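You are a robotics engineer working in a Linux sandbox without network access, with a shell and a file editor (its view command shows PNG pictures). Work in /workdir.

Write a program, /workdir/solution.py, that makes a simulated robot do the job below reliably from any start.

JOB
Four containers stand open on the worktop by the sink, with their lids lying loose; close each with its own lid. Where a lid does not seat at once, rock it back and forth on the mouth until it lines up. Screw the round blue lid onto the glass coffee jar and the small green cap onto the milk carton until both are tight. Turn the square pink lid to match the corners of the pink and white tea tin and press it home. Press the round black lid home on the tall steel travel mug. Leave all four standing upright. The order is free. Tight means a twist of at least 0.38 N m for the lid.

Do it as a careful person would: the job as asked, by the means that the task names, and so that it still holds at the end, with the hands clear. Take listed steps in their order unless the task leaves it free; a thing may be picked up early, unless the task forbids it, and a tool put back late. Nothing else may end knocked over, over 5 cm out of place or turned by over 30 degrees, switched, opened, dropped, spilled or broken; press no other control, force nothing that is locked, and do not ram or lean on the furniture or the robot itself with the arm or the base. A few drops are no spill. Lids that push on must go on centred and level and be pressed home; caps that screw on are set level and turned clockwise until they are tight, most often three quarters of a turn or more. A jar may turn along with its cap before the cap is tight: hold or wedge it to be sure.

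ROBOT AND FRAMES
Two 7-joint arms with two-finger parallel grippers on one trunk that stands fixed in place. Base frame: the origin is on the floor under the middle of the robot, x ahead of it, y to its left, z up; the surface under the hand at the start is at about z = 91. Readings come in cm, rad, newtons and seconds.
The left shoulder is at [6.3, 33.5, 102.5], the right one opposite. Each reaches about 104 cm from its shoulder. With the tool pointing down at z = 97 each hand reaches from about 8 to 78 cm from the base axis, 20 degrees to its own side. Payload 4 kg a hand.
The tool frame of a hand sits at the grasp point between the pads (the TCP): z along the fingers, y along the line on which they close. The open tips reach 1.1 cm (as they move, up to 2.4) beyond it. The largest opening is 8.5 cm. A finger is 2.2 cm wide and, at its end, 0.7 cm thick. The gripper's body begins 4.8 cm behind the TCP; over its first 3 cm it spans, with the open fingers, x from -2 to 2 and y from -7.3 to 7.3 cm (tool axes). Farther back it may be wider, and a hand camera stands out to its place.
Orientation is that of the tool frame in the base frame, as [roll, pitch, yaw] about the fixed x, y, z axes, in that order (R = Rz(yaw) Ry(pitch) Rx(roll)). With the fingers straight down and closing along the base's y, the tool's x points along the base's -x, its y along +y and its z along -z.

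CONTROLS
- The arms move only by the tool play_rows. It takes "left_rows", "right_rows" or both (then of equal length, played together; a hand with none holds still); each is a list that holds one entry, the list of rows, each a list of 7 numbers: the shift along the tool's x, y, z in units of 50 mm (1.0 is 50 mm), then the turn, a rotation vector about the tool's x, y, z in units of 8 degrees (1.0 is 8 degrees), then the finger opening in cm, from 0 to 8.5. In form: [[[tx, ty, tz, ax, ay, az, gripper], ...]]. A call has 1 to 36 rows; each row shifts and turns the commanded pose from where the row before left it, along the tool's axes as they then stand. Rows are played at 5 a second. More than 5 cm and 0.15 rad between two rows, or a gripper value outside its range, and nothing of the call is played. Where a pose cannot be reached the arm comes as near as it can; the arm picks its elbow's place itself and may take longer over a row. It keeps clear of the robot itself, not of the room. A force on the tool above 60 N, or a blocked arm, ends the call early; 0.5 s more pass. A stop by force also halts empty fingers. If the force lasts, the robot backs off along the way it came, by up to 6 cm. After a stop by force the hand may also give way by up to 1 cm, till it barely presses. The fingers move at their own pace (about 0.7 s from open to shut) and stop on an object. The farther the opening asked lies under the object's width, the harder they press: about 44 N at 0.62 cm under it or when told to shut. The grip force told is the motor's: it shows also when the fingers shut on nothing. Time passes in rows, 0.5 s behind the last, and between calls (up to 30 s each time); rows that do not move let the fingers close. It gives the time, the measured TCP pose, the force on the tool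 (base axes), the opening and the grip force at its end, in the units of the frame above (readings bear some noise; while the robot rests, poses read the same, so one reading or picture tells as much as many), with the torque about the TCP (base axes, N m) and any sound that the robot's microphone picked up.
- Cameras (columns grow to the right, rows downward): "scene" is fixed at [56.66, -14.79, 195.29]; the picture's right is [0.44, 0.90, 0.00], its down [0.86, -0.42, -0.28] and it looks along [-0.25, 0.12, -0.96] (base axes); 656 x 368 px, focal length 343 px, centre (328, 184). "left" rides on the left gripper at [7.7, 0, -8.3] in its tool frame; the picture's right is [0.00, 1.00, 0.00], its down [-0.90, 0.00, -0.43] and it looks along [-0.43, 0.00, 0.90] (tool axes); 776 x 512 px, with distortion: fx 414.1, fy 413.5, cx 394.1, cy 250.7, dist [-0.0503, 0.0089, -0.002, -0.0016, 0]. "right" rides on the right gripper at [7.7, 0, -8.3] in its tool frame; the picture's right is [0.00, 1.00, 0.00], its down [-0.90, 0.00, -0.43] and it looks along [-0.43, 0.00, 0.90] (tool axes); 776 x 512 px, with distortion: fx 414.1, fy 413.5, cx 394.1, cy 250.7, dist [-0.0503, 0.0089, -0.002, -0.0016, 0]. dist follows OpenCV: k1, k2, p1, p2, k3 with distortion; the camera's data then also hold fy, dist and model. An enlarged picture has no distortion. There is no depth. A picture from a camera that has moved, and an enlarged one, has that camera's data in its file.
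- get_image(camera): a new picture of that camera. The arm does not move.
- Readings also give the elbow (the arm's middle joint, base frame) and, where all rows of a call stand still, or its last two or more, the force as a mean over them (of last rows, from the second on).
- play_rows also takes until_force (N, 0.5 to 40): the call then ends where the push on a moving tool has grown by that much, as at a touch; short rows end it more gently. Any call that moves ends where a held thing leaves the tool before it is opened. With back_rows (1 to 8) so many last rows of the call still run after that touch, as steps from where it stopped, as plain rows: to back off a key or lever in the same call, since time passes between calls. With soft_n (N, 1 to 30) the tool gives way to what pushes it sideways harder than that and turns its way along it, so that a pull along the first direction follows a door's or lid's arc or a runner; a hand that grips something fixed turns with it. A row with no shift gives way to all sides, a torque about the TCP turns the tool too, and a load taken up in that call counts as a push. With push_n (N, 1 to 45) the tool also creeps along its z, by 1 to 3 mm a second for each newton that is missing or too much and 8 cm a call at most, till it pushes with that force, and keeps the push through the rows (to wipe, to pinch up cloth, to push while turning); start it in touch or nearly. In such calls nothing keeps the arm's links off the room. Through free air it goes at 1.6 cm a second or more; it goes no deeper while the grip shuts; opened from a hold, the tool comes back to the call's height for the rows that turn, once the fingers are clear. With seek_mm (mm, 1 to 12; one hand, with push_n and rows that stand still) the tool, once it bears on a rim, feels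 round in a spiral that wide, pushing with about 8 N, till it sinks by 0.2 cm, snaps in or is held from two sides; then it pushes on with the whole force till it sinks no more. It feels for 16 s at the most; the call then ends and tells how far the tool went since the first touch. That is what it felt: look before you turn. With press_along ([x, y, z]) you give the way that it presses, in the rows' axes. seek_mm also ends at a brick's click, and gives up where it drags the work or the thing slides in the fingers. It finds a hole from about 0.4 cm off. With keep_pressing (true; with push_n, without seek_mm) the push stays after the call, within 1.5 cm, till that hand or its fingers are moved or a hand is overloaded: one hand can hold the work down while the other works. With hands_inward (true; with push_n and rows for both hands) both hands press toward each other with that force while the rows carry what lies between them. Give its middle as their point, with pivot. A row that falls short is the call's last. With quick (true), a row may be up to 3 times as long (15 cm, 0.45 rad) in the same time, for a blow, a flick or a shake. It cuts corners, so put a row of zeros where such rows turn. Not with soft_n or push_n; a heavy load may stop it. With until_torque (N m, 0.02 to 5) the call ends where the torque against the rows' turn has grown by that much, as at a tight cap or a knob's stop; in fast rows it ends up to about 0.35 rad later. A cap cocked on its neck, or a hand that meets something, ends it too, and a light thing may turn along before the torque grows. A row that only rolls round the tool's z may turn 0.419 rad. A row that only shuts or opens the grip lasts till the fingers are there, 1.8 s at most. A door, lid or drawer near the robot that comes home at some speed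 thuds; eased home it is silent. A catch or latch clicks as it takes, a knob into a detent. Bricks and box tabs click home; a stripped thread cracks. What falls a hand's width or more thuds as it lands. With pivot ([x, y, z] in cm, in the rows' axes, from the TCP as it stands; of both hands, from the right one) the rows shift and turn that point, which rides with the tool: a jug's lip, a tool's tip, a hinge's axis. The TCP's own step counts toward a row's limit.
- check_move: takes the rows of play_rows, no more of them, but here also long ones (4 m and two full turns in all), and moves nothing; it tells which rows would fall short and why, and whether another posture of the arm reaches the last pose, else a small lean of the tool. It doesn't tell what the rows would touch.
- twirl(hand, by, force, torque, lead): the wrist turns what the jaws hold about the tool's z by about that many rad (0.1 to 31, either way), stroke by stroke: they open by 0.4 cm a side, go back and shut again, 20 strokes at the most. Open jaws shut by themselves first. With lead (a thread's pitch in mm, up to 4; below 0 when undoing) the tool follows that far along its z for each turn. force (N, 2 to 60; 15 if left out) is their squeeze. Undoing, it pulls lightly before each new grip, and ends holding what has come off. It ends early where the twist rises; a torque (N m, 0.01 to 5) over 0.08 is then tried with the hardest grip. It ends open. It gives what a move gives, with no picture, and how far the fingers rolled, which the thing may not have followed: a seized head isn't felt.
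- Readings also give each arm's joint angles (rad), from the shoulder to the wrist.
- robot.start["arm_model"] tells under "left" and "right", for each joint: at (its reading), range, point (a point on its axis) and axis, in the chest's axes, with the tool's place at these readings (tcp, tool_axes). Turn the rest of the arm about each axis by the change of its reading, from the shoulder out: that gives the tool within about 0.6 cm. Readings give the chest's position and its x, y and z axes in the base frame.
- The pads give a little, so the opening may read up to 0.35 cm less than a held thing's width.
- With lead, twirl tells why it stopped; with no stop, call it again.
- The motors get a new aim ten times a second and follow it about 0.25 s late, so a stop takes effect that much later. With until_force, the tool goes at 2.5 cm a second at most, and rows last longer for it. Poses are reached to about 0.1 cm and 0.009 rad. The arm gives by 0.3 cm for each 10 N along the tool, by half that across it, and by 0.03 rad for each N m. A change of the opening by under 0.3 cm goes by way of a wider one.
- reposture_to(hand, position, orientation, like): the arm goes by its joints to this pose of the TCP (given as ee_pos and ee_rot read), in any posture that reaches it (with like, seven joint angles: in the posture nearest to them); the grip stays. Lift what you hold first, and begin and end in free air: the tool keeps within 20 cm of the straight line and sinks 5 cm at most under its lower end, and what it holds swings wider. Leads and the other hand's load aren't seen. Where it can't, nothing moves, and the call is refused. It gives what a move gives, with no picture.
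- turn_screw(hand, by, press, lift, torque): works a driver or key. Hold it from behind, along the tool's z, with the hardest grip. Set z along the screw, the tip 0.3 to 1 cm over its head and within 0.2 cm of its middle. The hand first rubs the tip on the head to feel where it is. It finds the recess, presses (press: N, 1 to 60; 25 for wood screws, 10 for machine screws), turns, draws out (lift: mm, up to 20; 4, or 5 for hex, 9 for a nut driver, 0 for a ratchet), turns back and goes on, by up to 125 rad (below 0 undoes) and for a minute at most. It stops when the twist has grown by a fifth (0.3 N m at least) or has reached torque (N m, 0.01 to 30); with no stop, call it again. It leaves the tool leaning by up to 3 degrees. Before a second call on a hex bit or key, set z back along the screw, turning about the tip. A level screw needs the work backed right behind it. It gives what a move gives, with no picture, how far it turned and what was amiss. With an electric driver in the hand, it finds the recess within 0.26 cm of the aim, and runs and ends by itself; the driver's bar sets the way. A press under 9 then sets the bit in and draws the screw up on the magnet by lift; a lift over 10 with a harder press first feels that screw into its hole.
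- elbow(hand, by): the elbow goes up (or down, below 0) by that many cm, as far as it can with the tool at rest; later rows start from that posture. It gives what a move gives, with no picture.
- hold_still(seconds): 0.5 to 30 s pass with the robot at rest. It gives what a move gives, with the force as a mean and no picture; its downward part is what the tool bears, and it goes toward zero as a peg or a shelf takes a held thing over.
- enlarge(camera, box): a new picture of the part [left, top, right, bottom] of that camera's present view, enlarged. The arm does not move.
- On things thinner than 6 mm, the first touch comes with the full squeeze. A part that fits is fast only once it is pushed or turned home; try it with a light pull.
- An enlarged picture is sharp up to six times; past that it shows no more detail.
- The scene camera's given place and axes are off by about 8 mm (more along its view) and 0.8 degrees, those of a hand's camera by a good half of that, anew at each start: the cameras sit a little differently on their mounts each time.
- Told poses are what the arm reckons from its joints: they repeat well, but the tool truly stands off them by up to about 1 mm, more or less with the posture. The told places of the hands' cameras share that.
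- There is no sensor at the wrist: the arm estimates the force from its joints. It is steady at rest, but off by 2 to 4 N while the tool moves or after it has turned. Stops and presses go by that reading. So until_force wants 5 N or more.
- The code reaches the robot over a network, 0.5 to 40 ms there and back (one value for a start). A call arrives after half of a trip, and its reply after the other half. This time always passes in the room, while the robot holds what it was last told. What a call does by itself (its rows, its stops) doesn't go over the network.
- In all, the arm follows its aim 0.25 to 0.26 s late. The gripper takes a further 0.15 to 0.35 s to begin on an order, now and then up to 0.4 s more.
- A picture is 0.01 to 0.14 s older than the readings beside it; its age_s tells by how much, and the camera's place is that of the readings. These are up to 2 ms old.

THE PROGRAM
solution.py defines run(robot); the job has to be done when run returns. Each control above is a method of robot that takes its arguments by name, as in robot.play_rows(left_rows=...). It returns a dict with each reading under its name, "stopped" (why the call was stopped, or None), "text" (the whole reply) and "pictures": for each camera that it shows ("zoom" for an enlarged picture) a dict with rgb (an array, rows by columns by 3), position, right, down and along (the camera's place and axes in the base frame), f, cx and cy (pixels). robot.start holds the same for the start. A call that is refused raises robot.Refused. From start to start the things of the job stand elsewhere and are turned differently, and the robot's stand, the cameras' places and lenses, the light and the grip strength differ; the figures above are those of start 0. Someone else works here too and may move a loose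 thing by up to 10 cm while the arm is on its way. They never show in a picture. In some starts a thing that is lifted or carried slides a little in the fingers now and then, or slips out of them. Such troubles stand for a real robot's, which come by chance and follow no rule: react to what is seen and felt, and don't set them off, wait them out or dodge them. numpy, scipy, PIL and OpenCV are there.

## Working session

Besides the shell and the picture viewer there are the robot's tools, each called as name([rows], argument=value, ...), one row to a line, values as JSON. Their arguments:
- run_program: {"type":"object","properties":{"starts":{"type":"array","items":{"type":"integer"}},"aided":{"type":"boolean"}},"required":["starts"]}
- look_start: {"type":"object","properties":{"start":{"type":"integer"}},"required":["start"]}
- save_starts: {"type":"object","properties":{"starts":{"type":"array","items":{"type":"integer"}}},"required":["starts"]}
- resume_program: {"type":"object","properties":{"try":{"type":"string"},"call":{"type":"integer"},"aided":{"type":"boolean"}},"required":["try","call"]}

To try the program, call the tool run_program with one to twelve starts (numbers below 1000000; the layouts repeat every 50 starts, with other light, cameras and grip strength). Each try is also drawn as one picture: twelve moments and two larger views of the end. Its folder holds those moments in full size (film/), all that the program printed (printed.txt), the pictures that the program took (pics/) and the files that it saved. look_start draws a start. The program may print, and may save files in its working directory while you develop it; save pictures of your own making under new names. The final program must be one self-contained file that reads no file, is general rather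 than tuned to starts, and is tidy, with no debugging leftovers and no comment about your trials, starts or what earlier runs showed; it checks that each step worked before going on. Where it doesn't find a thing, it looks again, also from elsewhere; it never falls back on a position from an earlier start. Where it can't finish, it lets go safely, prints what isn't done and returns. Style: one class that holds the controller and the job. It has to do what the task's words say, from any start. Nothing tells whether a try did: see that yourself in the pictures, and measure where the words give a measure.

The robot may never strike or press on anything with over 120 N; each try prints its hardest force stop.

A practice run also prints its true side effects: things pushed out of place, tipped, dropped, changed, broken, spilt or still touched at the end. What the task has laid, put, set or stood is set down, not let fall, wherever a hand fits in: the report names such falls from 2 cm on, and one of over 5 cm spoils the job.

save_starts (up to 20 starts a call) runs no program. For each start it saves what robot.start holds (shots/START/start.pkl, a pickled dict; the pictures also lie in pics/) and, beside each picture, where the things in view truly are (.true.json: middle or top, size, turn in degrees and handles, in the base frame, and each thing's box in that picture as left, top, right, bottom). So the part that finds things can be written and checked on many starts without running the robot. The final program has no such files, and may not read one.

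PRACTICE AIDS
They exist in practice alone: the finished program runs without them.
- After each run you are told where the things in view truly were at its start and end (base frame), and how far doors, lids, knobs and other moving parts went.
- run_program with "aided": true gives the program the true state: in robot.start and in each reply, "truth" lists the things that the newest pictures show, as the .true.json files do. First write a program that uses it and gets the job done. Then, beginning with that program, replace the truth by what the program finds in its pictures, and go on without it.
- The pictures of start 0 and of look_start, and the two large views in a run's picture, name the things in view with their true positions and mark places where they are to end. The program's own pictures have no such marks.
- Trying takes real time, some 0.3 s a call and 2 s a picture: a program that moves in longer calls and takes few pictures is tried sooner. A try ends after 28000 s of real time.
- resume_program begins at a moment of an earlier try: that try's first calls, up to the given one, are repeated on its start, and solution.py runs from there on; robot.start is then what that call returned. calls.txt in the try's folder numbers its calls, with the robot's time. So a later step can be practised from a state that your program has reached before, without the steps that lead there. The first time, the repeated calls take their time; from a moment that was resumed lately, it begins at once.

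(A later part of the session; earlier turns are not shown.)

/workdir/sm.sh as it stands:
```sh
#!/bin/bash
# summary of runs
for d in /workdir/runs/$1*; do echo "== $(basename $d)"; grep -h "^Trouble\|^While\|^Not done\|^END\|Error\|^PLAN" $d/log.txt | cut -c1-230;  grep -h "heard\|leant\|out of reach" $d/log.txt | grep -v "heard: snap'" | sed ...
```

```bash
cd /workdir && cat src/a_head.py src/g_job.py
```

```text
"""Close four containers, each with its own lid.

The hand cameras find the things. One hand sets a lid on its mouth; a push-on lid is then pressed
home, a screw lid is turned tight while the other hand holds the container.

Lengths are in cm, angles in degrees. A place is [x, y, z, yaw] of the middle of a thing's foot.
A pose is [x, y, z, heading, lean, bank] of a TCP: the heading is the side that the hand's camera is
on, the lean tips the fingers toward that side, and the bank tips the line on which they close.
"""
import contextlib
import copy
import itertools
from types import SimpleNamespace

import cv2
import numpy as np
from scipy.ndimage import gaussian_filter1d, map_coordinates
from scipy.optimize import least_squares
from scipy.spatial.transform import Rotation

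TABLE_Z = 91.0
WORKTOP = (63, 66)
TRAVEL_Z = 120.0
WIDE = 8.5
SIDES = {'left': 1, 'right': -1}
OTHER = {'left': 'right', 'right': 'left'}
PARKED = {hand: np.array([28.0, 50.0 * side, 124.0, 0.0, 10.0, 0.0]) for hand, side in SIDES.items()}
PARKED_JOINTS = [-0.8, -0.14, 0.0, 1.38, -0.13, 1.78, 0.77]
LOOKOUTS = {hand: np.array([[50, 32 * side - 4, 130, -60 * side, 45, 0], [54, 17 * side - 5, 134, -10 * side, 41, 0],
                            [36, 17 * side - 5, 134, 0, 28, 0]], float) for hand, side in SIDES.items()}

CONTAINER_OF = {'pink': 'tin', 'black': 'mug', 'blue': 'jar', 'green': 'carton'}
TITLES = {'pink': 'pink lid', 'black': 'black lid', 'blue': 'blue lid', 'green': 'green cap', 'tin': 'tea tin',
          'mug': 'travel mug', 'jar': 'coffee jar', 'carton': 'milk carton'}

# Each thing as an upright box with rounded corners: half length, half width, corner radius, height.
BULK = {
    'pink': (4.1, 4.1, 1.5, 1.8), 'black': (4.1, 4.1, 4.1, 3.0), 'blue': (3.3, 3.3, 3.3, 2.6),
    'green': (1.35, 1.35, 1.35, 1.1), 'tin': (3.7, 3.7, 1.2, 11.3), 'mug': (4.0, 4.0, 4.0, 15.3),
    'jar': (4.0, 4.0, 4.0, 16.3), 'carton': (4.5, 3.05, 0.0, 20.3), 'soap': (3.2, 3.8, 1.0, 20.5),
    'bottle': (3.2, 3.2, 3.2, 21.6),
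}

# Height of the fingertips over a lid's foot while they hold it.
GRIP_RISE = {'pink': 0.3, 'black': 0.9, 'blue': 0.4, 'green': 0.2}

# The light push (N) that seats a lid, and how far its foot then lies under the rim; the same once it is home.
PUSH = {'pink': 6, 'black': 6, 'blue': 8, 'green': 6}
SEATED = {'pink': 1.2, 'black': 0.6, 'blue': 1.95, 'green': 0.45}
HOME = {'pink': 1.5, 'black': 0.8, 'blue': 2.15, 'green': 0.75}

# The twist (N m) that a screw lid has to bear stroke after stroke to count as tight; on the small cap the fingers
# slip not far above it. A single stroke will do if it is firm.
TIGHT = {'blue': 0.45, 'green': 0.22}
FIRM = 0.63

# The least turn after which a level screw lid grows snug.
SNUG_TURN = 230

# The small cap gets this much of a turn as soon as it is seated, so that it cannot be jogged off.
FIRST_TURN = 50

# Scores of a search from which a find is likely or sure, and the share of its edges that makes a fit good.
LIKELY, SURE, GOOD_FIT = 0.33, 0.6, 0.38

CELL = 0.25
PERIOD = {'pink': 90, 'tin': 90, 'carton': 180}
TINTS = {'blue': (-1, 0, 1), 'green': (-1, 2, -1), 'pink': (1.2, -1.5, 0.3), 'black': (-0.3, -0.4, -0.3),
         'line': (0.5, 0.5, 0.5), 'yellow': (0.5, 0.5, -1), 'lime': (0, 2, -2)}

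# How each thing looks from above. An outline is (tint inside, half length, half width, corner radius,
# height of its far side, height of its near side); the patch is (colour, half size, height).
LOOKS = {
    'pink': SimpleNamespace(outlines=[('pink', 4.05, 4.05, 1.5, 1.6, 0.1)], patch=('pink', 4.0, 1.5)),
    'black': SimpleNamespace(outlines=[('black', 4.1, 4.1, 4.1, 2.1, 0.8)], patch=('black', 2.8, 2.5)),
    'blue': SimpleNamespace(outlines=[('blue', 3.2, 3.2, 3.2, 2.4, 0.0)], patch=('blue', 2.2, 2.5)),
    'green': SimpleNamespace(outlines=[('green', 1.33, 1.33, 1.33, 0.9, 0.0)], patch=('green', 0.9, 1.0)),
    'tin': SimpleNamespace(outlines=[('black', 3.55, 3.55, 1.2, 11.3, 11.3)], patch=('black', 2.8, 11.3)),
    'mug': SimpleNamespace(outlines=[('black', 3.6, 3.6, 3.6, 15.2, 15.2)], patch=('black', 2.6, 15.2)),
    'jar': SimpleNamespace(outlines=[('line', 3.0, 3.0, 3.0, 16.2, 16.2), ('black', 4.0, 4.0, 4.0, 10.0, 1.0)],
                           patch=('brown', 2.5, 11.0)),
    'carton': SimpleNamespace(outlines=[('green', 4.35, 3.0, 0.1, 19.2, 19.2)], patch=('green', 3.0, 19.2)),
    'soap': SimpleNamespace(outlines=[('lime', 3.0, 3.8, 0.8, 12.5, 0.3)], patch=('lime', 2.5, 11.0)),
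    'bottle': SimpleNamespace(outlines=[('yellow', 1.55, 1.55, 1.55, 21.5, 20.0)], patch=('yellow', 1.0, 21.3)),
}

# The outer edges of each lid, as (half width, corner radius, height).
PROFILES = {
    'pink': [(3.9, 1.6, 0.05), (3.9, 1.6, 1.3), (3.7, 1.4, 1.75)],
    'black': [(3.5, 3.5, 0.0), (4.08, 4.08, 0.8), (4.08, 4.08, 2.05), (3.67, 3.67, 3.0)],
    'blue': [(3.25, 3.25, 0.0), (3.24, 3.24, 2.3), (2.99, 2.99, 2.6)],
    'green': [(1.33, 1.33, 0.0), (1.31, 1.31, 0.75), (1.05, 1.05, 1.1)],
}

# The edges round each mouth: a tint, and (half length, half width, corner radius, height, +1 if the tint is inside).
RIMS = {
    'tin': ('black', [(3.58, 3.58, 1.25, 11.3, 1)]),
    'mug': ('black', [(3.58, 3.58, 3.58, 15.2, 1)]),
    'jar': ('black', [(2.97, 2.97, 2.97, 16.2, 1), (2.7, 2.7, 2.7, 16.2, -1), (2.62, 2.62, 2.62, 13.1, 1)]),
    'carton': ('green', [(1.59, 1.59, 1.59, 19.3, -1), (4.35, 2.92, 0.1, 19.2, 1)]),
}

    # ------------------------------------------------------------ carrying lids

    def reach_for(self, hand, lid, heading, lean):
        """Bring a hand to just short of a lid."""
        self.approach(hand, short_of(self.grip_pose(lid, heading, lean)))
        return self.look(hand)

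    def take(self, hand, lid, heading, lean):
        """Grip a lid by its rim, from just short of it."""
        pose = self.grip_pose(lid, heading, lean)
        self.way_back[hand] = short_of(pose)
        self.fingers(hand, loose(lid))
        self.settle(hand, raised(pose, BULK[lid][3]))
        self.settle(hand, pose)
        self.grip(hand, lid, 2 * BULK[lid][0])

    def pick(self, lid):
        """Pick a lid up, in a grip that suits its container. Tells whether it is the right way up."""
        way = cheapest(self.plan_set(lid), 'bring it to its container')
        view = self.reach_for(way.hand, lid, way.heading, way.lean)
        self.locate(view, lid)
        upright = not (lid in self.lifted and upside_down(view, lid, self.places[lid]))
        self.take(way.hand, lid, way.heading, way.lean)
        pose, place = self.pose(way.hand), self.places.pop(lid)
        axes = tool_axes(pose)
        self.load = SimpleNamespace(hand=way.hand, lid=lid, axes=axes.T @ level_axes(pose[3]),
                                    foot=(place[:3] - pose[:3]) @ axes * [1, 0, 1])
        self.lifted.add(lid)
        del self.way_back[way.hand]
        self.move(way.hand, aloft(pose), pace=0.6)
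        return upright

    def fetch(self, lid):
        """Get a lid into a hand, level and the right way up."""
        for _ in range(3):
            flat = self.places[lid][2] < TABLE_Z + 0.5
            upright = self.pick(lid)
            if not flat:
                self.set_down()
            elif not upright:
                self.turn_over()
            else:
                return
        raise RuntimeError('it does not come to lie the right way up')

    def release(self, place):
        hand, lid = self.load.hand, self.load.lid
        self.load, self.places[lid] = None, np.array(place)
        self.fingers(hand, loose(lid))

    def set_down(self):
        """Set the held lid down on the worktop."""
        hand, way = self.load.hand, cheapest(self.plan_down(), 'set it down')
        self.move(hand, aloft(way.pose), pace=0.7)
        self.glance(hand)
        if not self.move(hand, raised(self.holding_at(way.place), 1), until_force=9):
            self.move(hand, raised(self.holding_at(way.place), -0.6), pace=0.04, until_force=6)
        self.release(way.place)
        self.withdraw(hand)

    def tip_over(self, lid):
        """Lay a lid that stands on its edge flat."""
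        way = cheapest(self.plan_tip(lid), 'lay it flat')
        self.fingers(way.hand, 0.5)
        self.approach(way.hand, way.start)
        self.feel_to(way.hand, way.end)

    def turn_over(self):
        """Pass the held lid to the other hand, which takes it from the other side, and set it down."""
        giver, lid = self.load.hand, self.load.lid
        taker = OTHER[giver]
        self.withdraw(giver)
        self.look(giver)
        way = cheapest(self.plan_handover(), 'turn it over')
        self.move(giver, way.give, pace=0.7)
        self.settle(giver, way.give)
        self.way_back[taker] = shifted(way.take, [0, 0, -8])
        self.opening[taker] = loose(lid)
        self.move(taker, self.way_back[taker])
        self.settle(taker, shifted(way.take, [0, 0, -BULK[lid][3] - 0.5]))
        self.move(taker, way.take, pace=0.05, until_force=15)
        self.grip(taker, lid, 2 * BULK[lid][0])
        self.load = SimpleNamespace(hand=taker, lid=lid, axes=np.diag([1.0, -1, -1]), foot=grip_point(lid, 0))
        self.fingers(giver, loose(lid))
        self.move(taker, self.way_back.pop(taker), pace=0.3)
        self.withdraw(giver)
        self.withdraw(taker)
        self.set_down()

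    # ------------------------------------------------------------ seating and pressing

    def depth(self):
        """How far the held lid's foot is under the rim of its container."""
        foot = shifted(self.pose(self.load.hand), self.load.foot)
        return self.mouth(CONTAINER_OF[self.load.lid])[2] - foot[2]

    def put(self):
        """Set the held lid on its container, centred and level, and let go of it."""
        hand, lid = self.load.hand, self.load.lid
        container, lean = CONTAINER_OF[lid], self.pose(hand)[4]
        way = cheapest(self.plan_put(hand, lid, self.load.foot[None], self.pose(hand)[None], self.joints(hand)[None]),
                       'bring it to its container')
        lookout = posed(self.mouth(container), way.heading, lean, sight_point(way.distance))
        self.approach(hand, lookout)
        for side in (45, 225):
            self.locate(self.look(hand), container)
            mouth = self.mouth(container)
            mouth[3] = way.heading + (wrapped(mouth[3] - way.heading, PERIOD[lid]) if lid in PERIOD else 0)
            if self.seat(mouth, side):
                break
            self.move(hand, raised(self.pose(hand), SEATED[lid] + 1.5), pace=0.3)
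            self.move(hand, lookout, pace=0.5)
        else:
            raise RuntimeError('it does not seat')
        self.places[lid], self.load = mouth - [0, 0, HOME[lid], 0], None
        self.seated.add(lid)
        self.turned[lid] = 0
        if lid == 'green':
            self.swing(hand, mouth, FIRST_TURN, pace=0.6, push_n=PUSH[lid], until_torque=FIRM)
            self.turned[lid] = mouth[3] - self.pose(hand)[3]
        self.fingers(hand, loose(lid))

    def seat(self, mouth, side):
        """Lower the held lid onto a mouth; if it catches, rock it to one side and back. Tells whether it seats."""
        hand = self.load.hand
        self.feel_to(hand, raised(self.holding_at(mouth), 1.5))
        self.settle(hand, raised(self.holding_at(mouth), 0.4))
        self.snapped = False
        if self.sink(mouth):
            return True
        self.move(hand, raised(self.pose(hand), 0.6), pace=0.1)
        if self.now[hand + '_force'][2] < -5:
            # The container comes up with the lid, so the lid is on after all.
            self.sink(mouth)
            return True
        self.rock(mouth, side)
        return self.sink(mouth)

    def sink(self, mouth):
        """Lower the held lid as far as a light push takes it. Tells whether that is all the way in."""
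        hand, lid = self.load.hand, self.load.lid
        self.move(hand, raised(self.holding_at(mouth), -SEATED[lid]), pace=0.04, until_force=6)
        self.stay(hand, 8, push_n=PUSH[lid])
        return self.snapped or 0.9 * SEATED[lid] - 0.12 < self.depth() < HOME[lid] + 0.6

    def rock(self, mouth, side):
        """Rock the held lid on a mouth until it lines up.

        Laid across the rim, it comes level in the fingers and shows how far it has slid in them. Then one side
        dips past the rim and is drawn up against the container, and the lid is rocked back to level.
        """
        load, across = self.load, mouth + np.r_[0.65 * level_axes(mouth[3])[:, 1], 0]
        self.move(load.hand, raised(self.pose(load.hand), SEATED[load.lid] + 0.8), pace=0.2)
        self.move(load.hand, raised(self.holding_at(across), -self.depth()), pace=0.2)
        if self.sink(across):
            mouth[:2] = across[:2]
            return
        load.foot = load.foot + load.axes[:, 2] * min(self.depth(), 0.2)
        tilt = min(15, 37 / BULK[load.lid][0])
        dip, low = -tilt * level_axes(side)[:2, 0], 0.005 * tilt * BULK[load.lid][0]
        clear = level_axes(mouth[3] + side)[:2, 0] * {'black': -1, 'pink': 1.4}.get(load.lid, 1)
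        self.move(load.hand, raised(self.pose(load.hand), 1), pace=0.2)
        for shift, rise, part in ((0.45, 1.2, 1), (0.45, low, 1), (-0.42, low, 1), (-0.36, -0.35, 0)):
            pose = shifted(self.holding_at(mouth), load.foot) + np.r_[shift * clear, rise, 0, part * dip]
            self.move(load.hand, shifted(pose, -load.foot), pace=0.2)

    def press(self, hand, lid):
        """Press a seated lid home with the shut fingertips: in its middle, and round that if need be."""
        pose, foot = self.pose(hand), self.mouth(CONTAINER_OF[lid]) - [0, 0, HOME[lid], 0]
        home = raised(posed(foot, pose[3], pose[4], point_under_tips(0.5, pose[4], 0)), BULK[lid][3])
        self.move(hand, np.r_[pose[:2], home[2] + 2, pose[3:]], pace=0.4)
        self.fingers(hand, 0.5)
        for x, y in ((0, 0), (1.5, 0), (-1.5, 0), (0, 1.5), (0, -1.5)):
            spot = home + [x, y, 0, 0, 0, 0]
            self.move(hand, raised(spot, 2), pace=0.4)
            self.move(hand, raised(spot, 0.7), until_force=8)
            self.stay(hand, 10, push_n=35)
            proud = self.pose(hand)[2] - home[2]
            self.move(hand, raised(self.pose(hand), 5), pace=0.4)
            if self.snapped or proud < 0:
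                self.places[lid] = foot
                self.closed.add(lid)
                return
            if proud > 0.35:
                break
        self.seated.discard(lid)
        raise RuntimeError('it does not go home')

    # ------------------------------------------------------------ screwing

    def tighten(self, lid):
        """Hold a container with one hand and screw its lid tight with the other."""
        container = CONTAINER_OF[lid]
        for _ in range(3):
            way = cheapest(self.plan_tighten(lid), f'hold the {TITLES[container]}')
            if not way.spin:
                break
            if self.carton_yaw is None:
                self.carton_yaw = self.places['carton'][3]
            self.spin_carton(self.places['carton'][3] - way.spin)
        else:
            raise RuntimeError('the milk carton does not turn to where a hand can hold it')
        holder, turn = way.hand, way.turn
        self.approach(holder, self.hold_poses(container, *way.hold)[0])
        self.locate(self.look(holder), self.showing(lid))
        _, before, hold = self.hold_poses(container, *way.hold)
        self.feel_to(holder, before)
        self.way_back[holder] = before
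        self.settle(holder, hold)
        self.grip(holder, container, 7.7 if container == 'jar' else 6.0)
        self.locate(self.reach_for(turn.hand, lid, turn.heading, turn.lean), self.showing(lid))
        self.take(turn.hand, lid, turn.heading, turn.lean)
        self.screw(turn.hand, lid, turn.swing)
        if self.turned[lid] < 0.7 * SNUG_TURN:
            self.unscrew(turn.hand, lid, turn.swing)
            raise RuntimeError('it went on askew')
        self.closed.add(lid)

    def screw(self, hand, lid, swing):
        """Turn a gripped lid stroke by stroke, until it has clearly borne the twist that makes it tight."""
        centre, start, twists = self.places[lid], self.pose(hand), [0, 0]
        for _ in range(8 + int(300 / swing)):
            self.grip(hand, lid, 2 * BULK[lid][0])
            by = np.clip(SNUG_TURN + 55 - self.turned[lid], 20 if twists[-1] > TIGHT[lid] / 2 else 35, swing)
            if self.swing(hand, centre, by, pace=0.5, push_n=PUSH[lid], until_torque=FIRM + 0.05):
                self.swing(hand, centre, 7, pace=0.3)
            by, twist = start[3] - self.pose(hand)[3], self.twist(hand, centre)
            self.turned[lid] += by
            self.fingers(hand, loose(lid))
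            twists.append(twist - self.twist(hand, centre))
            parts = eased(abs(by) / 7.5)
            self.play(hand, swung(np.tile(start, (len(parts), 1)), centre, by * (1 - parts)))
            if twists[-1] > FIRM or min(np.mean(twists[-3:]), 2 * min(twists[-3:])) > TIGHT[lid]:
                return
        raise RuntimeError('it does not grow tight')

    def unscrew(self, hand, lid, swing):
        """Turn a lid back until it lies loose on its mouth."""
        for _ in range(2 + int(self.turned[lid] / swing)):
            self.swing(hand, self.places[lid], swing)
            self.grip(hand, lid, 2 * BULK[lid][0])
            self.swing(hand, self.places[lid], -swing, pace=0.5)
            self.fingers(hand, loose(lid))
        self.turned[lid] = 0

    def spin_carton(self, yaw):
        """Turn the carton on the spot to this yaw, by its cap, which takes it along once it is snug."""
        way = cheapest(self.plan_turn('left', 'green') + self.plan_turn('right', 'green'), 'reach the green cap')
        hand, clockwise = way.hand, yaw < self.places['carton'][3]
        heading = way.heading if clockwise else way.heading - way.swing
        view = self.reach_for(hand, 'green', heading, way.lean)
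        for _ in range(4 + int(450 / way.swing)):
            self.locate(view, 'carton')
            rest = (self.places['carton'][3] - yaw) * (1 if clockwise else -1)
            if rest < 6:
                self.withdraw(hand)
                return
            by = min(rest + max(SNUG_TURN - self.turned['green'], 0), way.swing) * (1 if clockwise else -1)
            self.take(hand, 'green', heading, way.lean)
            self.places['carton'][3] -= by / 2
            self.swing(hand, self.places['green'], by, pace=0.5, **({'push_n': PUSH['green']} if clockwise else {}))
            self.turned['green'] = min(self.turned['green'] + abs(by), SNUG_TURN)
            self.fingers(hand, loose('green'))
            self.swing(hand, self.places['green'], -by)
            self.opening[hand] = WIDE
            self.move(hand, self.way_back.pop(hand), pace=0.4)
            view = self.look(hand)
        raise RuntimeError('the milk carton does not turn with its cap')

    # ------------------------------------------------------------ the job

    def done(self, lid):
        return lid in self.closed and not (lid == 'green' and self.carton_yaw is not None)

    def close(self, lid):
        """Go on with one lid from how it was last seen."""
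        for name in (lid, CONTAINER_OF[lid]):
            if name not in self.places:
                raise RuntimeError(f'the {TITLES[name]} is not to be found')
        if lid in self.standing:
            self.tip_over(lid)
            return
        if lid not in self.seated:
            self.fetch(lid)
            hand = self.load.hand
            self.put()
            if lid not in TIGHT:
                self.press(hand, lid)
            self.withdraw(hand)
        if lid in TIGHT and lid not in self.closed:
            self.tighten(lid)
            self.clear()
        if lid == 'green' and self.carton_yaw is not None:
            self.spin_carton(self.carton_yaw)
            self.carton_yaw = None

    def clear(self):
        """Park both hands, first the one that came last."""
        order = list(self.way_back)
        for hand in sorted(SIDES, key=lambda hand: order.index(hand) if hand in order else 2, reverse=True):
            self.withdraw(hand)

    def regroup(self):
        """Get both hands empty and clear, and see how things stand. Tells whether that worked."""
        for _ in range(4):
            try:
                self.clear()
                self.survey()
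                if self.load:
                    self.set_down()
                return True
            except (RuntimeError, self.robot.Refused) as trouble:
                print(f'While clearing the hands: {trouble}.')
        return False

    def unfold(self):
        """Bring both hands out to the sides, with their cameras turned to the front."""
        for hand, side in SIDES.items():
            with contextlib.suppress(RuntimeError):
                self.move(hand, np.array([32, 36 * side, 122, 0.55 * self.heading[hand], 0, 0]))
                self.withdraw(hand)

    def job(self):
        ready = self.regroup()
        for _, lid, again in itertools.product(range(2), CONTAINER_OF, range(4)):
            if ready and not self.done(lid):
                self.variety = 0.7 * again
                try:
                    self.close(lid)
                except (RuntimeError, self.robot.Refused) as trouble:
                    print(f'Trouble with the {TITLES[lid]}: {trouble}.')
                ready = self.regroup()
        for lid, container in CONTAINER_OF.items():
            if lid not in self.closed:
                print(f'Not done: the {TITLES[container]} is not closed with the {TITLES[lid]}.')
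        if self.carton_yaw is not None:
            print('Not done: the milk carton is not turned back to how it stood.')

    def run(self):
        self.unfold()
        self.job()


def run(robot):
    LidCloser(robot).run()
```

```bash
cd /workdir && cat src/d_move.py src/f_look.py && cat dev.py
```

```text
class LidCloser:
    """The controller of both arms and the job that they do. A step that goes wrong raises RuntimeError."""

    def __init__(self, robot):
        self.robot, self.now = robot, robot.start
        self.arms = {hand: SimpleNamespace(chest=np.array(self.now['chest position']),
                                           **{key: np.array(value) for key, value in model.items()})
                     for hand, model in self.now['arm_model'].items() if hand in SIDES}
        self.heading = {hand: -180 * side * np.sign(self.joints(hand)[6]) for hand, side in SIDES.items()}
        self.opening = dict.fromkeys(SIDES, WIDE)
        self.way_back = {}
        self.mounts, self.whites, self.places, self.corner = {}, {}, {}, None
        self.load, self.snapped = None, False
        self.lifted, self.standing, self.seated, self.closed = set(), set(), set(), set()
        self.turned, self.carton_yaw, self.alarms = dict.fromkeys(TIGHT, 0), None, []
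        self.variety, self.random = 0.0, np.random.default_rng(0)

    # ------------------------------------------------------------ moving

    def pose(self, hand):
        axes = Rotation.from_euler('xyz', self.now[hand + '_ee_rot']).as_matrix()
        return pose_of(self.now[hand + '_ee_pos'], axes, self.heading[hand])

    def joints(self, hand):
        return np.array(self.now[hand + '_joint angles'])

    def width(self, hand):
        return self.now[hand + '_gripper_width']

    def rows(self, hand, poses):
        """The rows that lead a hand from where it is through these poses."""
        path = np.vstack([self.pose(hand), poses])
        axes = tool_axes(path)
        shifts = np.einsum('nij,ni->nj', axes[:-1], np.diff(path[:, :3], axis=0))
        turns = Rotation.from_matrix(axes[:-1].transpose(0, 2, 1) @ axes[1:]).as_rotvec(degrees=True)
        return np.c_[shifts / 5, turns / 8, np.full(len(shifts), self.opening[hand])]

    def play(self, hand, poses, **options):
        """Lead a hand through poses, one a row. Tells whether a touch or twist that was asked for ended it."""
        rows = self.rows(hand, poses)
        if 'push_n' in options:
            options['press_along'] = (-tool_axes(self.pose(hand))[2]).tolist()
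        for part in np.array_split(np.arange(len(rows)), 1 + (len(rows) - 1) // 36):
            self.now = self.robot.play_rows(**{hand + '_rows': [rows[part].tolist()]}, **options)
            self.heading[hand] = poses[part, 3].mean()
            self.snapped |= 'snap' in self.now['text'].partition('heard')[2]
            self.check_load()
            why = self.now['stopped']
            if why and 'asked' in why:
                return True
            short = (abs(self.pose(hand) - poses[part[-1]]) > [1, 1, 3, 4, 4, 4]).any()
            if why or (short and 'out of reach' in self.now['text']):
                raise RuntimeError(why or f'a pose is out of reach of the {hand} hand')
        return False

    def loaded(self, hand):
        return self.load is not None and self.load.hand == hand

    def check_load(self):
        """Make sure that a held lid is still held. A lost one is first looked for on its container."""
        if self.load and self.width(self.load.hand) < 2 * BULK[self.load.lid][0] - 0.5:
            self.places[self.load.lid] = self.mouth(CONTAINER_OF[self.load.lid]) - [0, 0, 0.5, 0]
            self.load = None
            raise RuntimeError('it slipped out of the fingers')

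    def move(self, hand, goal, pace=1.0, **options):
        start = self.pose(hand)
        change = goal - start
        turn = np.linalg.norm(change[3:]) * np.sqrt(1 + np.sin(np.radians(max(abs(start[5]), abs(goal[5])))))
        rows = max(np.linalg.norm(change[:3]) / 4.6, turn / 7.5) / pace
        return self.play(hand, start + np.outer(eased(rows), change), **options)

    def feel_to(self, hand, goal):
        """Go slowly to a pose; nothing is to be touched on the way."""
        if self.move(hand, goal, until_force=12):
            raise RuntimeError(f'the {hand} hand touched something on its way')

    def settle(self, hand, goal):
        """Go slowly and exactly to a pose."""
        self.feel_to(hand, goal)
        for _ in range(3):
            miss = goal - self.pose(hand)
            off = abs(miss) > [0.04, 0.04, 0.08, 0.6, 0.6, 0.6]
            if not off.any():
                break
            if np.linalg.norm(miss[:3]) > 1:
                raise RuntimeError(f'the {hand} hand falls short of its aim')
            self.play(hand, self.pose(hand)[None] + 0.6 * miss * off)

    def stay(self, hand, rows, **options):
        self.play(hand, np.tile(self.pose(hand), (rows, 1)), **options)

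    def swing(self, hand, centre, by, pace=1.0, **options):
        """Turn a hand clockwise about the upright line through `centre`."""
        parts = eased(abs(by) / 7.5 / pace)
        return self.play(hand, swung(np.tile(self.pose(hand), (len(parts), 1)), centre, by * parts), **options)

    def fingers(self, hand, opening):
        if opening != self.opening[hand]:
            self.opening[hand] = opening
            self.stay(hand, 2)

    def grip(self, hand, name, width):
        """Shut the fingers on a thing of this width."""
        self.fingers(hand, width - 1.2)
        if abs(self.width(hand) - width) > 0.45:
            self.fingers(hand, WIDE)
            raise RuntimeError(f'the fingers have no proper hold of the {TITLES[name]}')

    def approach(self, hand, pose):
        """Come down to a pose from above, after a glance at what stands below."""
        self.move(hand, aloft(pose), pace=0.7 if self.load else 1.0)
        if pose[2] < TRAVEL_Z:
            self.glance(hand)
            self.feel_to(hand, pose)

    def withdraw(self, hand):
        """Take a hand back the way it came, and park it. It lets go of anything but a lid that it carries."""
        if not self.loaded(hand) and self.opening[hand] < self.width(hand) - 0.3:
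            self.fingers(hand, min(WIDE, self.width(hand) + 2.6))
        if hand in self.way_back:
            self.move(hand, self.way_back.pop(hand), pace=0.4)
        if self.pose(hand)[2] < TRAVEL_Z - 1:
            self.move(hand, aloft(self.pose(hand)), pace=0.6)
        if not self.loaded(hand):
            self.opening[hand] = WIDE
        if abs(self.pose(hand) - PARKED[hand]).max() > 1:
            self.move(hand, PARKED[hand])
        if abs(self.joints(hand) - PARKED_JOINTS).max() > 0.4:
            angles = Rotation.from_matrix(tool_axes(PARKED[hand])).as_euler('xyz')
            with contextlib.suppress(self.robot.Refused):
                self.now = self.robot.reposture_to(hand=hand, position=PARKED[hand][:3].tolist(),
                                                   orientation=angles.tolist(), like=PARKED_JOINTS)

    def twist(self, hand, centre):
        """What the resting hand feels of a twist about the upright line through `centre`, in N m."""
        self.now = self.robot.hold_still(seconds=0.6)
        lever = (self.pose(hand)[:3] - centre[:3]) / 100
        return self.now[hand + '_wrist_torque'][2] + np.cross(lever, self.now[hand + '_force'])[2]

    # ------------------------------------------------------------ looking

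    def shoot(self, hand):
        """A picture by a resting hand's camera, with that hand's pose and opening."""
        self.now = self.robot.hold_still(seconds=0.5)
        self.check_load()
        return self.robot.get_image(camera=hand)['pictures'][hand], self.pose(hand), self.width(hand)

    def view(self, hand, picture, pose, width):
        """A hand's picture as a view without its fingers and its load, which is measured on the way."""
        view = view_of(picture, *self.mounts[hand], self.whites[hand])
        if self.loaded(hand):
            self.measure_load(view)
            cover(view, self.load.foot + hull_points(self.load.lid, np.zeros(4)) @ self.load.axes.T)
        for block in finger_blocks(width):
            cover(view, block)
        return reframed(view, pose[:3], tool_axes(pose))

    def look(self, hand):
        return self.view(hand, *self.shoot(hand))

    def measure_load(self, view):
        """See whether the held lid has slid, from a view in the tool's frame.

        The cap looks black in the hand's shadow, and it is too small for its distance to be told.
        """
        load, small = self.load, self.load.lid == 'green'
        slide, share = fit_place(reframed(view, -load.foot @ load.axes, load.axes.T), load.lid, np.zeros(4),
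                                 free_height=not small, colour='black' if small else None)
        if share > 0.5:
            slide = slide[:3] * [1, 0, 1]
            load.foot = load.foot + load.axes @ slide * (1 if np.linalg.norm(slide) > 0.22 else 0.3)

    def showing(self, lid):
        """Which of a seated lid and its container is plain to see from above."""
        return 'carton' if lid == 'green' else lid

    def note(self, name, place):
        """Keep a thing's new place. A seated lid and its container go together."""
        yaw = self.places.get(name, place)[3]
        self.places[name] = np.r_[place[:3], yaw + wrapped(place[3] - yaw, 180)]
        for lid in self.seated:
            if name in (lid, CONTAINER_OF[lid]):
                self.places[lid][:2] = self.places[CONTAINER_OF[lid]][:2] = place[:2]

    def survey(self):
        """Look over the worktop with both hands; from other places too, if something is missing."""
        views = []
        for aside in (0, 1):
            for hand, side in SIDES.items():
                shots = []
                for pose in LOOKOUTS[hand] + aside * np.array([-3, 9 * side, -1, 10 * side, 6, 0]):
                    self.move(hand, pose)
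                    shots.append(self.shoot(hand))
                self.withdraw(hand)
                if hand not in self.mounts:
                    pictures, _, widths = zip(*shots)
                    self.whites[hand] = worktop_colour(pictures)
                    self.mounts[hand] = fit_mount(pictures, np.mean(widths))[:2]
                views += [self.view(hand, *shot) for shot in shots]
            if self.corner is None:
                self.corner = find_corner(views)
            if self.identify(views):
                break

    def search(self, views, found, name, least, reach=99, levels=None):
        """Search a survey's views for a thing, clear of those found so far, and add it to them if it scores enough."""
        known = self.places.get(name, np.r_[self.corner, TABLE_Z])
        reach = reach if name in self.places else 99
        low, high = np.clip([known[:2] - reach, known[:2] + reach], self.corner - WORKTOP, self.corner - 1)
        place, score = max((find(views, name, level, low, high, spots_of(found, name))
                            for level in levels or [known[2]]), key=lambda hit: hit[1])
        if score > least:
            found[name] = place
            self.note(name, place)
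        return score > least

    def identify(self, views):
        """Find the things in a survey's views: first where they were, then farther off. Tells whether all were."""
        found = {}
        for least, reach in ((SURE, 1.5), (LIKELY, 1.5), (LIKELY, 13)):
            for name in ('carton', 'soap', 'bottle'):
                if name not in found:
                    self.search(views, found, name, least, reach)
            for lid in ('black', 'pink', 'blue'):
                container, atop = CONTAINER_OF[lid], lid in self.places and self.places[lid][2] > TABLE_Z + 8
                if container not in found and atop and self.search(views, found, lid, SURE, reach + 1):
                    found[container] = self.places[container]
                if container not in found and lid not in self.closed:
                    self.search(views, found, container, least, reach)
        self.seated &= {*found, *self.closed}
        if 'carton' in found and capped(views, self.mouth('carton')):
            found['green'] = self.places['green'] = self.mouth('carton') - [0, 0, HOME['green'], 0]
            self.seated.add('green')
        self.find_loose(copy.deepcopy(views), found)
        return len(found) + bool(self.load) == len(BULK)

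    def find_loose(self, views, found):
        """Find the lids that are not on their containers. One that has fallen may lie high, or stand on its edge."""
        for view, name in itertools.product(views, found):
            cover(view, hull_points(name, self.places[name]))
        self.standing.clear()
        for lid in CONTAINER_OF:
            if lid in found or lid in self.closed or (self.load and self.load.lid == lid):
                continue
            if not self.search(views, found, lid, SURE, levels=[TABLE_Z]):
                self.search(views, found, lid, LIKELY, levels=list(TABLE_Z + np.arange(0, 21, 1.5)))
            stance = find_on_edge(views, lid, found[lid]) if lid in found and lid in self.lifted else None
            if stance is not None:
                self.places[lid] = stance + [0, 0, BULK[lid][0] - BULK[lid][3], 0]
                self.standing.add(lid)

    def search_near(self, view, name, reach):
        """The likeliest place of a thing within `reach` of where it was, and its score."""
        known = self.places[name]
        others = {other: place for other, place in self.places.items() if np.linalg.norm((place - known)[:2]) > 2}
        return find([view], name, known[2], known[:2] - reach, known[:2] + reach, spots_of(others, name))

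    def glance(self, hand):
        """Make sure that nothing shows in a hand's view where it was not before."""
        view = self.look(hand)
        for lid, container in CONTAINER_OF.items():
            for name in ({self.showing(lid)} if lid in self.seated else {lid, container}) & set(self.places) - self.standing:
                place, score = self.search_near(view, name, 11)
                whole = sample(view.clear, project(view, place[:3] + ring(*BULK[name])[0])).mean() > 0.9
                if (whole and np.linalg.norm((place - self.places[name])[:2]) > 1.5 and self.alarms.count(name) < 2
                        and score > max(SURE, self.search_near(view, name, 0.7)[1] + 0.25)
                        and fit_place(view, name, place)[1] > 0.5):
                    self.alarms.append(name)
                    raise RuntimeError(f'the {TITLES[name]} has been moved')

    def locate(self, view, name):
        """Measure a thing from close by."""
        known = self.places[name]
        perched = name in CONTAINER_OF and name not in self.seated and known[2] > TABLE_Z + 0.5
        place, share = fit_place(view, name, known, perched)
        if share < SURE:
            place, share = max((place, share), fit_place(view, name, self.search_near(view, name, 2)[0], perched),
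                               key=lambda fit: fit[1])
        if share < GOOD_FIT:
            raise RuntimeError(f'the {TITLES[name]} is not where it was')
        self.note(name, place)
"""Development wrapper: logs every call, keeps pictures with the truth."""
import sys,pickle,time,traceback,inspect
from core import *
from lib import things as _things
np.set_printoptions(precision=2,suppress=True,linewidth=200)
def things(truth):
    T=_things(truth)
    for t in truth:
        if t['name']=='washing-up liquid': T['soap']=t
        if t['name']=='water bottle': T['bottle']=t
    return T
def where(): return '/'.join(f.function for f in inspect.stack(0)[::-1] if f.filename.endswith('core.py') and f.function not in('run','play','stay'))
class Spy:
    def __init__(s,r):
        s.r=r; s.start=r.start; s.T=things(r.start.get('truth',[])); s.n=0; s.fresh=set(s.T); s.hand='left'
    def __getattr__(s,name):
        f=getattr(s.r,name)
        if name=='Refused': return f
        def g(**k):
            L=f(**k); s.n+=1
            T=things(L.get('truth') or []); ch=''
            for n,t in T.items():
                o=s.T.get(n)
                if not o or np.abs(np.subtract(o['centre'],t['centre'])).max()>.05 or abs(o['yaw']-t['yaw'])>0.5 or o['tilt']!=t['tilt']: ch+=f" {n}{t['centre']}y{t['yaw']:.0f}t{t['tilt']}z{t['foot_top_z'][0]}"
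            s.T.update(T); s.fresh=set(T)
            if name=='play_rows': s.hand='left' if 'left_rows' in k else 'right'
            s.hand=h=k.get('hand',s.hand)
            if name=='reposture_to': print('JOINTS',L[h+'_joint angles'])
            if h+'_ee_pos' in L:
                ex=[l[:170].replace('the commanded pose is now the measured one','') for l in L['text'].split('\n') if not l.startswith(('left_','right_','chest','time','truth','left joints','right joints','head pan'))]
                p=pose_of(L[h+'_ee_pos'],Rotation.from_euler('xyz',L[h+'_ee_rot']).as_matrix(),0)
                print(s.n,L['time'],where(),h[0],p,'F',L[h+'_force'],'T',L[h+'_wrist_torque'],'w',L[h+'_gripper_width'],ch,ex or '')
            else: print(s.n,name,where(),ch)
            return L
        return g
def place_of(n,t): return np.array([*t['centre'][:2],91. if t['foot_top_z'][0]<91.06 else (sum(t['foot_top_z'])+t['centre'][2])/3-BULK[n][3]/2,t['yaw']])
class Logged(LidCloser):
    def __init__(s,robot):
        verbose(); sys.stdout=open('log.txt','w',buffering=1); s.file=open('shots.pkl','wb'); super().__init__(Spy(robot))
    def shoot(s,hand):
        shot=super().shoot(hand)
        pickle.dump(dict(n=s.robot.n,cam=hand,tag=where(),shot=shot,T=dict(s.robot.T),fresh=s.robot.fresh,load=s.load and dict(vars(s.load)),places={k:v.copy() for k,v in s.places.items()},now={k:v for k,v in s.now.items() if k.startswith(('left','right'))}),s.file); s.file.flush()
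        return shot
    def plan_tighten(s,lid):
        w=super().plan_tighten(lid)
        if w: print('PLAN',w[0].hand,w[0].hold,w[0].turn.heading,w[0].turn.lean,w[0].turn.swing,'spin',w[0].spin,round(w[0].cost,1))
        return w
    def note(s,n,place):
        super().note(n,place)
        if n in s.robot.T:
            e=place-place_of(n,s.robot.T[n]); e[3]=wrapped(e[3],PERIOD.get(n,1e-6)); w=where().split('/')[-1]
            if w!='search' or abs(e[:3]).max()>0.7: print('NOTE',w,n,place,'err',e)
    def measure_load(s,view):
        super().measure_load(view)
        p=s.pose(s.load.hand); f=(place_of(s.load.lid,s.robot.T[s.load.lid])[:3]-p[:3])@tool_axes(p)
        if 'survey' not in where(): print('LOAD',s.load.lid,s.load.foot,'err',s.load.foot-f)
    def depth(s):
        d=super().depth(); print('DEPTH',s.load.lid,round(d,2)); return d
    def twist(s,h,c):
        t=super().twist(h,c); print('TWIST',round(t,2),{k:round(v) for k,v in s.turned.items()}); return t
    def go(s):
        t=time.time()
        try: s.run()
        except Exception: traceback.print_exc(file=sys.stdout); print('EXC',sys.exc_info()[1],file=sys.__stdout__)
        T=s.robot.T
        print('END closed',s.closed,'real',round(time.time()-t),'robot',s.now['time'],{n:T[n]['foot_top_z'][0] for n in CONTAINER_OF if n in T})
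import core
_fp=core.fit_place
def fp(v,n,p,*a,**k):
    r=_fp(v,n,p,*a,**k); print('HELD' if k else 'FIT',n,round(r[1],2),r[0]); return r
def verbose(): core.fit_place=fp
class Flip(Logged):
    def run(s):
        for hand, side in SIDES.items():
            s.move(hand, np.array([32, 36 * side, 122, 0.55 * s.heading[hand], 0, 0])); s.withdraw(hand)
        s.regroup()
        for lid in ('blue','green','black','pink'):
            try:
                s.pick(lid); s.turn_over()
                for k in range(2):
                    s.variety=3*k; w=s.plan_set(lid)[0]; s.variety=0
                    s.locate(s.reach_for(w.hand,lid,w.heading,w.lean),lid); s.withdraw(w.hand)
            except RuntimeError as e: print('Trouble',lid,e); s.regroup()
        s.regroup()
class Rock(Logged):
    def run(s):
        for hand, side in SIDES.items():
            s.move(hand, np.array([32, 36 * side, 122, 0.55 * s.heading[hand], 0, 0])); s.withdraw(hand)
        s.regroup()
        for lid in CONTAINER_OF:
            try:
                s.pick(lid); hand=s.load.hand; s.put(); s.withdraw(hand); s.snapped=False
            except RuntimeError as e: print('Trouble',lid,e); s.regroup()
    def seat(s,mouth,side):
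        hand,lid=s.load.hand,s.load.lid; c=CONTAINER_OF[lid]; T=s.robot.T
        for k,(d,a) in enumerate(((.25,0),(.25,180),(.25,90),(.25,270),(.25,45),(.12,0),(.12,180))):
            m=mouth.copy(); m[:2]=np.add(T[c]['centre'][:2],level_axes(m[3]+a)[:2,0]*d)
            if lid=='pink': m[3]+=wrapped(T[c]['yaw']-m[3],90)
            level=s.holding_at(m); c0=np.array(T[c]['centre'][:2])
            s.move(hand,raised(level,1.5),pace=.3); s.settle(hand,raised(level,.4)); e=np.subtract(T[lid]['centre'][:2],c0); o=''
            s.move(hand,raised(level,-.35),pace=.05)
            st=lambda:f" | F{s.now[hand+'_force'][2]} d{LidCloser.depth(s):.2f} t{T[lid]['tilt']}"
            o+=st()
            if s.caught(): s.rock(level,45); o+=' ROCK'+st()
            if not s.caught() and SEATED[lid]>1: s.move(hand,raised(level,-SEATED[lid]+.05),pace=.04,until_force=8); o+=st()
            print('RES',lid,a,'off',e@level_axes(m[3])[:2,:2],o,'moved',T[c]['centre'][:2]-c0,T[c]['tilt'])
            if s.snapped: s.snapped=False; return True
            s.move(hand,raised(s.pose(hand),2.5),pace=.1)
        mouth[:2]=T[c]['centre'][:2]+level_axes(mouth[3])[:2,0]*.25
        if lid=='pink': mouth[3]+=wrapped(T[c]['yaw']-mouth[3],90)
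        print('RES final',super().seat(mouth,side),T[lid]['tilt'],T[lid]['foot_top_z'][0]); s.snapped=False; return True
class Stand(Logged):
    def stand(s,lid,turn):
        w=[w for w in s.plan_set(lid) if w.lean==52 and w.hand==('left' if lid=='black' else 'right')][0]; h=w.hand; ps=s.plan_set; s.plan_set=lambda l:[w]; p=s.places[lid].copy(); s.pick(lid); s.plan_set=ps
        mid=s.load.foot+s.load.axes[:,2]*BULK[lid][3]/2
        hd=np.arange(-180,181,15.); g=posed(p+[0,0,BULK[lid][0],0],hd,-38,mid)
        c,_=s.rehearse(h,[stage(aloft(g),WIDE),stage(raised(g,1),WIDE)]); g=g[np.argmin(c+abs(wrapped(hd-turn,180))/20)]; print('STAND',lid,g,c.min()); assert c.min()<99
        s.move(h,aloft(g)); s.move(h,raised(g,1),pace=.5); s.move(h,raised(g,-.4),pace=.04,until_force=5); s.release(p); s.move(h,shifted(s.pose(h),[0,0,-8]),pace=.3); s.withdraw(h)
    def run(s):
        for hand, side in SIDES.items():
            s.move(hand, np.array([32, 36 * side, 122, 0.55 * s.heading[hand], 0, 0])); s.withdraw(hand)
        s.regroup(); rng=np.random.default_rng(int(abs(s.places['jar'][0])*10))
        for lid in CONTAINER_OF:
            try: s.stand(lid,rng.uniform(0,180))
            except (RuntimeError,IndexError,AssertionError) as e: print('Trouble',lid,e); s.regroup()
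        s.regroup(); s.after()
    def after(s):
        for lid in CONTAINER_OF:
            if lid in s.standing:
                try: print('TIP',lid,s.places[lid]); s.tip_over(lid); s.clear()
                except RuntimeError as e: print('Trouble',lid,e); s.clear()
        s.regroup(); print('TIP end',s.standing)
        s.job()
    def locate(s,v,n):
        super().locate(v,n)
        if s.load: s.places[n][:2]+=level_axes(s.pose(s.load.hand)[3]+{'pink':0,'black':100,'blue':180,'green':250}[s.load.lid])[:2,0]*.27
```

run_program(starts=[52,56], aided=true)

```text
start 52: the program ran to its end; ended at 1188 s after 578 calls; force stops 0; side effects: none; picture: runs/023_start52/film.png
truly, at the start (base frame, cm): coffee jar middle [52.2, -19.3, 99.1], turned 179.0 degrees; tea tin middle [70.6, -18.1, 96.6], turned 104.0 degrees; long life milk carton middle [60.0, 3.4, 101.1], turned 80.0 degrees; travel mug middle [51.3, 22.2, 98.6], turned 58.0 degrees; lid middle [38.0, -14.0, 92.3], turned 90.0 degrees; lid middle [38.0, 16.0, 92.5], turned 90.0 degrees; lid middle [38.0, 0.0, 91.5], turned 90.0 degrees; lid middle [40.0, -28.0, 91.9], turned 90.0 degrees
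truly, at the end (base frame, cm): coffee jar middle [52.3, -19.4, 99.1], turned 178.0 degrees; tea tin middle [71.0, -18.0, 96.6], turned 105.0 degrees; long life milk carton middle [59.8, 3.2, 101.1], turned 79.0 degrees; travel mug middle [51.3, 22.2, 98.6], turned 58.0 degrees; lid middle [51.3, 22.2, 107.0], turned -51.0 degrees; lid middle [52.3, -19.4, 106.4], turned -115.0 degrees
truly, parts that move: washing-up liquid pump slides from 0 (shut) to 13 (open) mm: -0 at the start, -0 to -0 on the way, -0 at the end; tap spout turns from 0 (shut) to 60 (open) degrees: 0 at the start, 0 to 0 on the way, 0 at the end

start 56: the program ran to its end; ended at 500 s after 222 calls; force stops 0; side effects: tea tin/cap is still touched; picture: runs/023_start56/film.png
truly, at the start (base frame, cm): coffee jar middle [62.3, -22.3, 99.1], turned -135.0 degrees; tea tin middle [62.1, -34.3, 96.6], turned 112.0 degrees; long life milk carton middle [47.1, 1.3, 101.1], turned 150.0 degrees; travel mug middle [61.3, 8.6, 98.6], turned -151.0 degrees; lid middle [33.0, -14.0, 92.3], turned 90.0 degrees; lid middle [35.0, -28.0, 91.9], turned 90.0 degrees; lid middle [33.0, 16.0, 92.5], turned 90.0 degrees; lid middle [33.0, 0.0, 91.5], turned 90.0 degrees; washing-up liquid pump middle [71.7, -32.5, 109.4], slid to -0.0 (shut 0.0, open 1.3)
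truly, at the end (base frame, cm): coffee jar middle [62.3, -22.3, 99.1], turned -135.0 degrees; tea tin middle [62.1, -34.3, 96.6], turned 112.0 degrees; long life milk carton middle [47.1, 1.3, 101.1], turned 150.0 degrees; travel mug middle [61.3, 8.6, 98.6], turned -151.0 degrees; lid middle [32.5, -32.2, 112.1], turned 57.0 degrees; lid middle [33.0, -14.0, 92.3], turned 90.0 degrees; washing-up liquid pump middle [71.7, -32.5, 109.4], slid to -0.0 (shut 0.0, open 1.3); lid middle [34.2, 0.7, 91.5], turned -169.0 degrees; washing-up liquid middle [72.8, -32.5, 98.6], turned 90.0 degrees
truly, parts that move: washing-up liquid pump slides from 0 (shut) to 13 (open) mm: -0 at the start, -0 to -0 on the way, -0 at the end; tap spout turns from 0 (shut) to 60 (open) degrees: 0 at the start, 0 to 0 on the way, 0 at the end; top left service counter drawer slides from 0 (shut) to 475 (open) mm: 0 at the start, 0 to 0 on the way, 0 at the end; second left service counter drawer slides from 0 (shut) to 475 (open) mm: 0 at the start, 0 to 0 on the way, 0 at the end
```

```bash
cd /workdir && ./sm.sh 023 12; grep -h "^TIP\|^STAND" runs/023*/log.txt
```

```text
== 023_start52
Trouble pink list index out of range
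Trouble green 
PLAN left [-30.   0.  87.   7.] 7.5 15.0 75.0 spin 0 4.2
PLAN left [-180.     0.    88.     7.5] 67.5 28.0 75.0 spin 0 4.6
END closed {'black', 'pink', 'blue', 'green'} real 2026 robot 1187.8 {'pink': 100.8, 'black': 105.5, 'blue': 105.1, 'green': 110.5}
0.18(0) 0.13(0) 0.00(0) 0.68(0) 0.06(0) 0.10(0) 0.20(0) 0.41(0) 0.38(0) 
== 023_start56
Trouble blue the right hand touched something on its way
Trouble with the pink lid: a pose is out of reach of the right hand.
While clearing the hands: a pose is out of reach of the right hand.
While clearing the hands: a pose is out of reach of the right hand.
While clearing the hands: a pose is out of reach of the right hand.
While clearing the hands: a pose is out of reach of the right hand.
Not done: the tea tin is not closed with the pink lid.
Not done: the travel mug is not closed with the black lid.
Not done: the coffee jar is not closed with the blue lid.
Not done: the milk carton is not closed with the green cap.
END closed set() real 768 robot 500.2 {'pink': 111.1, 'black': 91.0, 'blue': 91.0, 'green': 91.0}
218 497.3 job/close/fetch/pick/move  pink[32.5, -32.2, 111.3]y58t180z110.4 ['right hand out of reach, approached as far as the arm can: row 9 (row 9: joint 6 at its end (1 is at the shoulder); short by 2.4 cm and 0.0 rad)']
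Trouble with the pink lid: a pose is out of reach of the right hand.
219 498.0 job/regroup/clear/withdraw/move  pink[32.5, -32.2, 111.4]y58t180z110.5 ['right hand out of reach, approached as far as the arm can: row 1 (row 1: joint 6 at its end (1 is at the shoulder); short by 0.7 cm and 0.0 rad)']
While clearing the hands: a pose is out of reach of the right hand.
220 498.7 job/regroup/clear/withdraw/move  pink[32.5, -32.2, 111.7]y58t180z110.7 ['right hand out of reach, approached as far as the arm can: row 1 (row 1: joint 6 at its end (1 is at the shoulder); short by 0.6 cm and 0.017 rad)']
While clearing the hands: a pose is out of reach of the right hand.
221 499.5 job/regroup/clear/withdraw/move  pink[32.5, -32.2, 111.9]y58t179z110.9 ['right hand out of reach, approached as far as the arm can: row 1 (row 1: joint 6 at its end (1 is at the shoulder); short by 0.6 cm and 0.0 rad)']
While clearing the hands: a pose is out of reach of the right hand.
222 500.2 job/regroup/clear/withdraw/move  pink[32.5, -32.2, 112.1]y57t179z111.1 ['right hand out of reach, approached as far as the arm can: row 1 (row 1: joint 6 at its end (1 is at the shoulder); short by 0.6 cm and 0.0 rad)']
While clearing the hands: a pose is out of reach of the right hand.

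STAND black [ 37.47  16.93  95.58 120.   -38.     0.  ] 0.7660730202518098
STAND blue [ 36.93 -14.    95.2  180.   -38.     0.  ] 0.7879007698177318
STAND green [  36.      0.     93.78 -180.    -38.      0.  ] inf
TIP black [ 36.38  15.37  96.2  301.  ]
TIP blue [ 38.07 -14.3   95.     0.  ]
TIP end set()
STAND pink [  34.52  -28.59   95.59 -120.    -38.      0.  ] 1.347327079296349
STAND black [  32.27   15.99   95.62 -165.    -38.      0.  ] 0.7183480023696351
STAND green [ 31.01  -0.    93.82 180.   -38.     0.  ] 1.0149884136394602
TIP black [ 32.96  17.06  96.2  196.  ]
TIP green [ 32.82   0.57  92.6  182.  ]
TIP end set()
```

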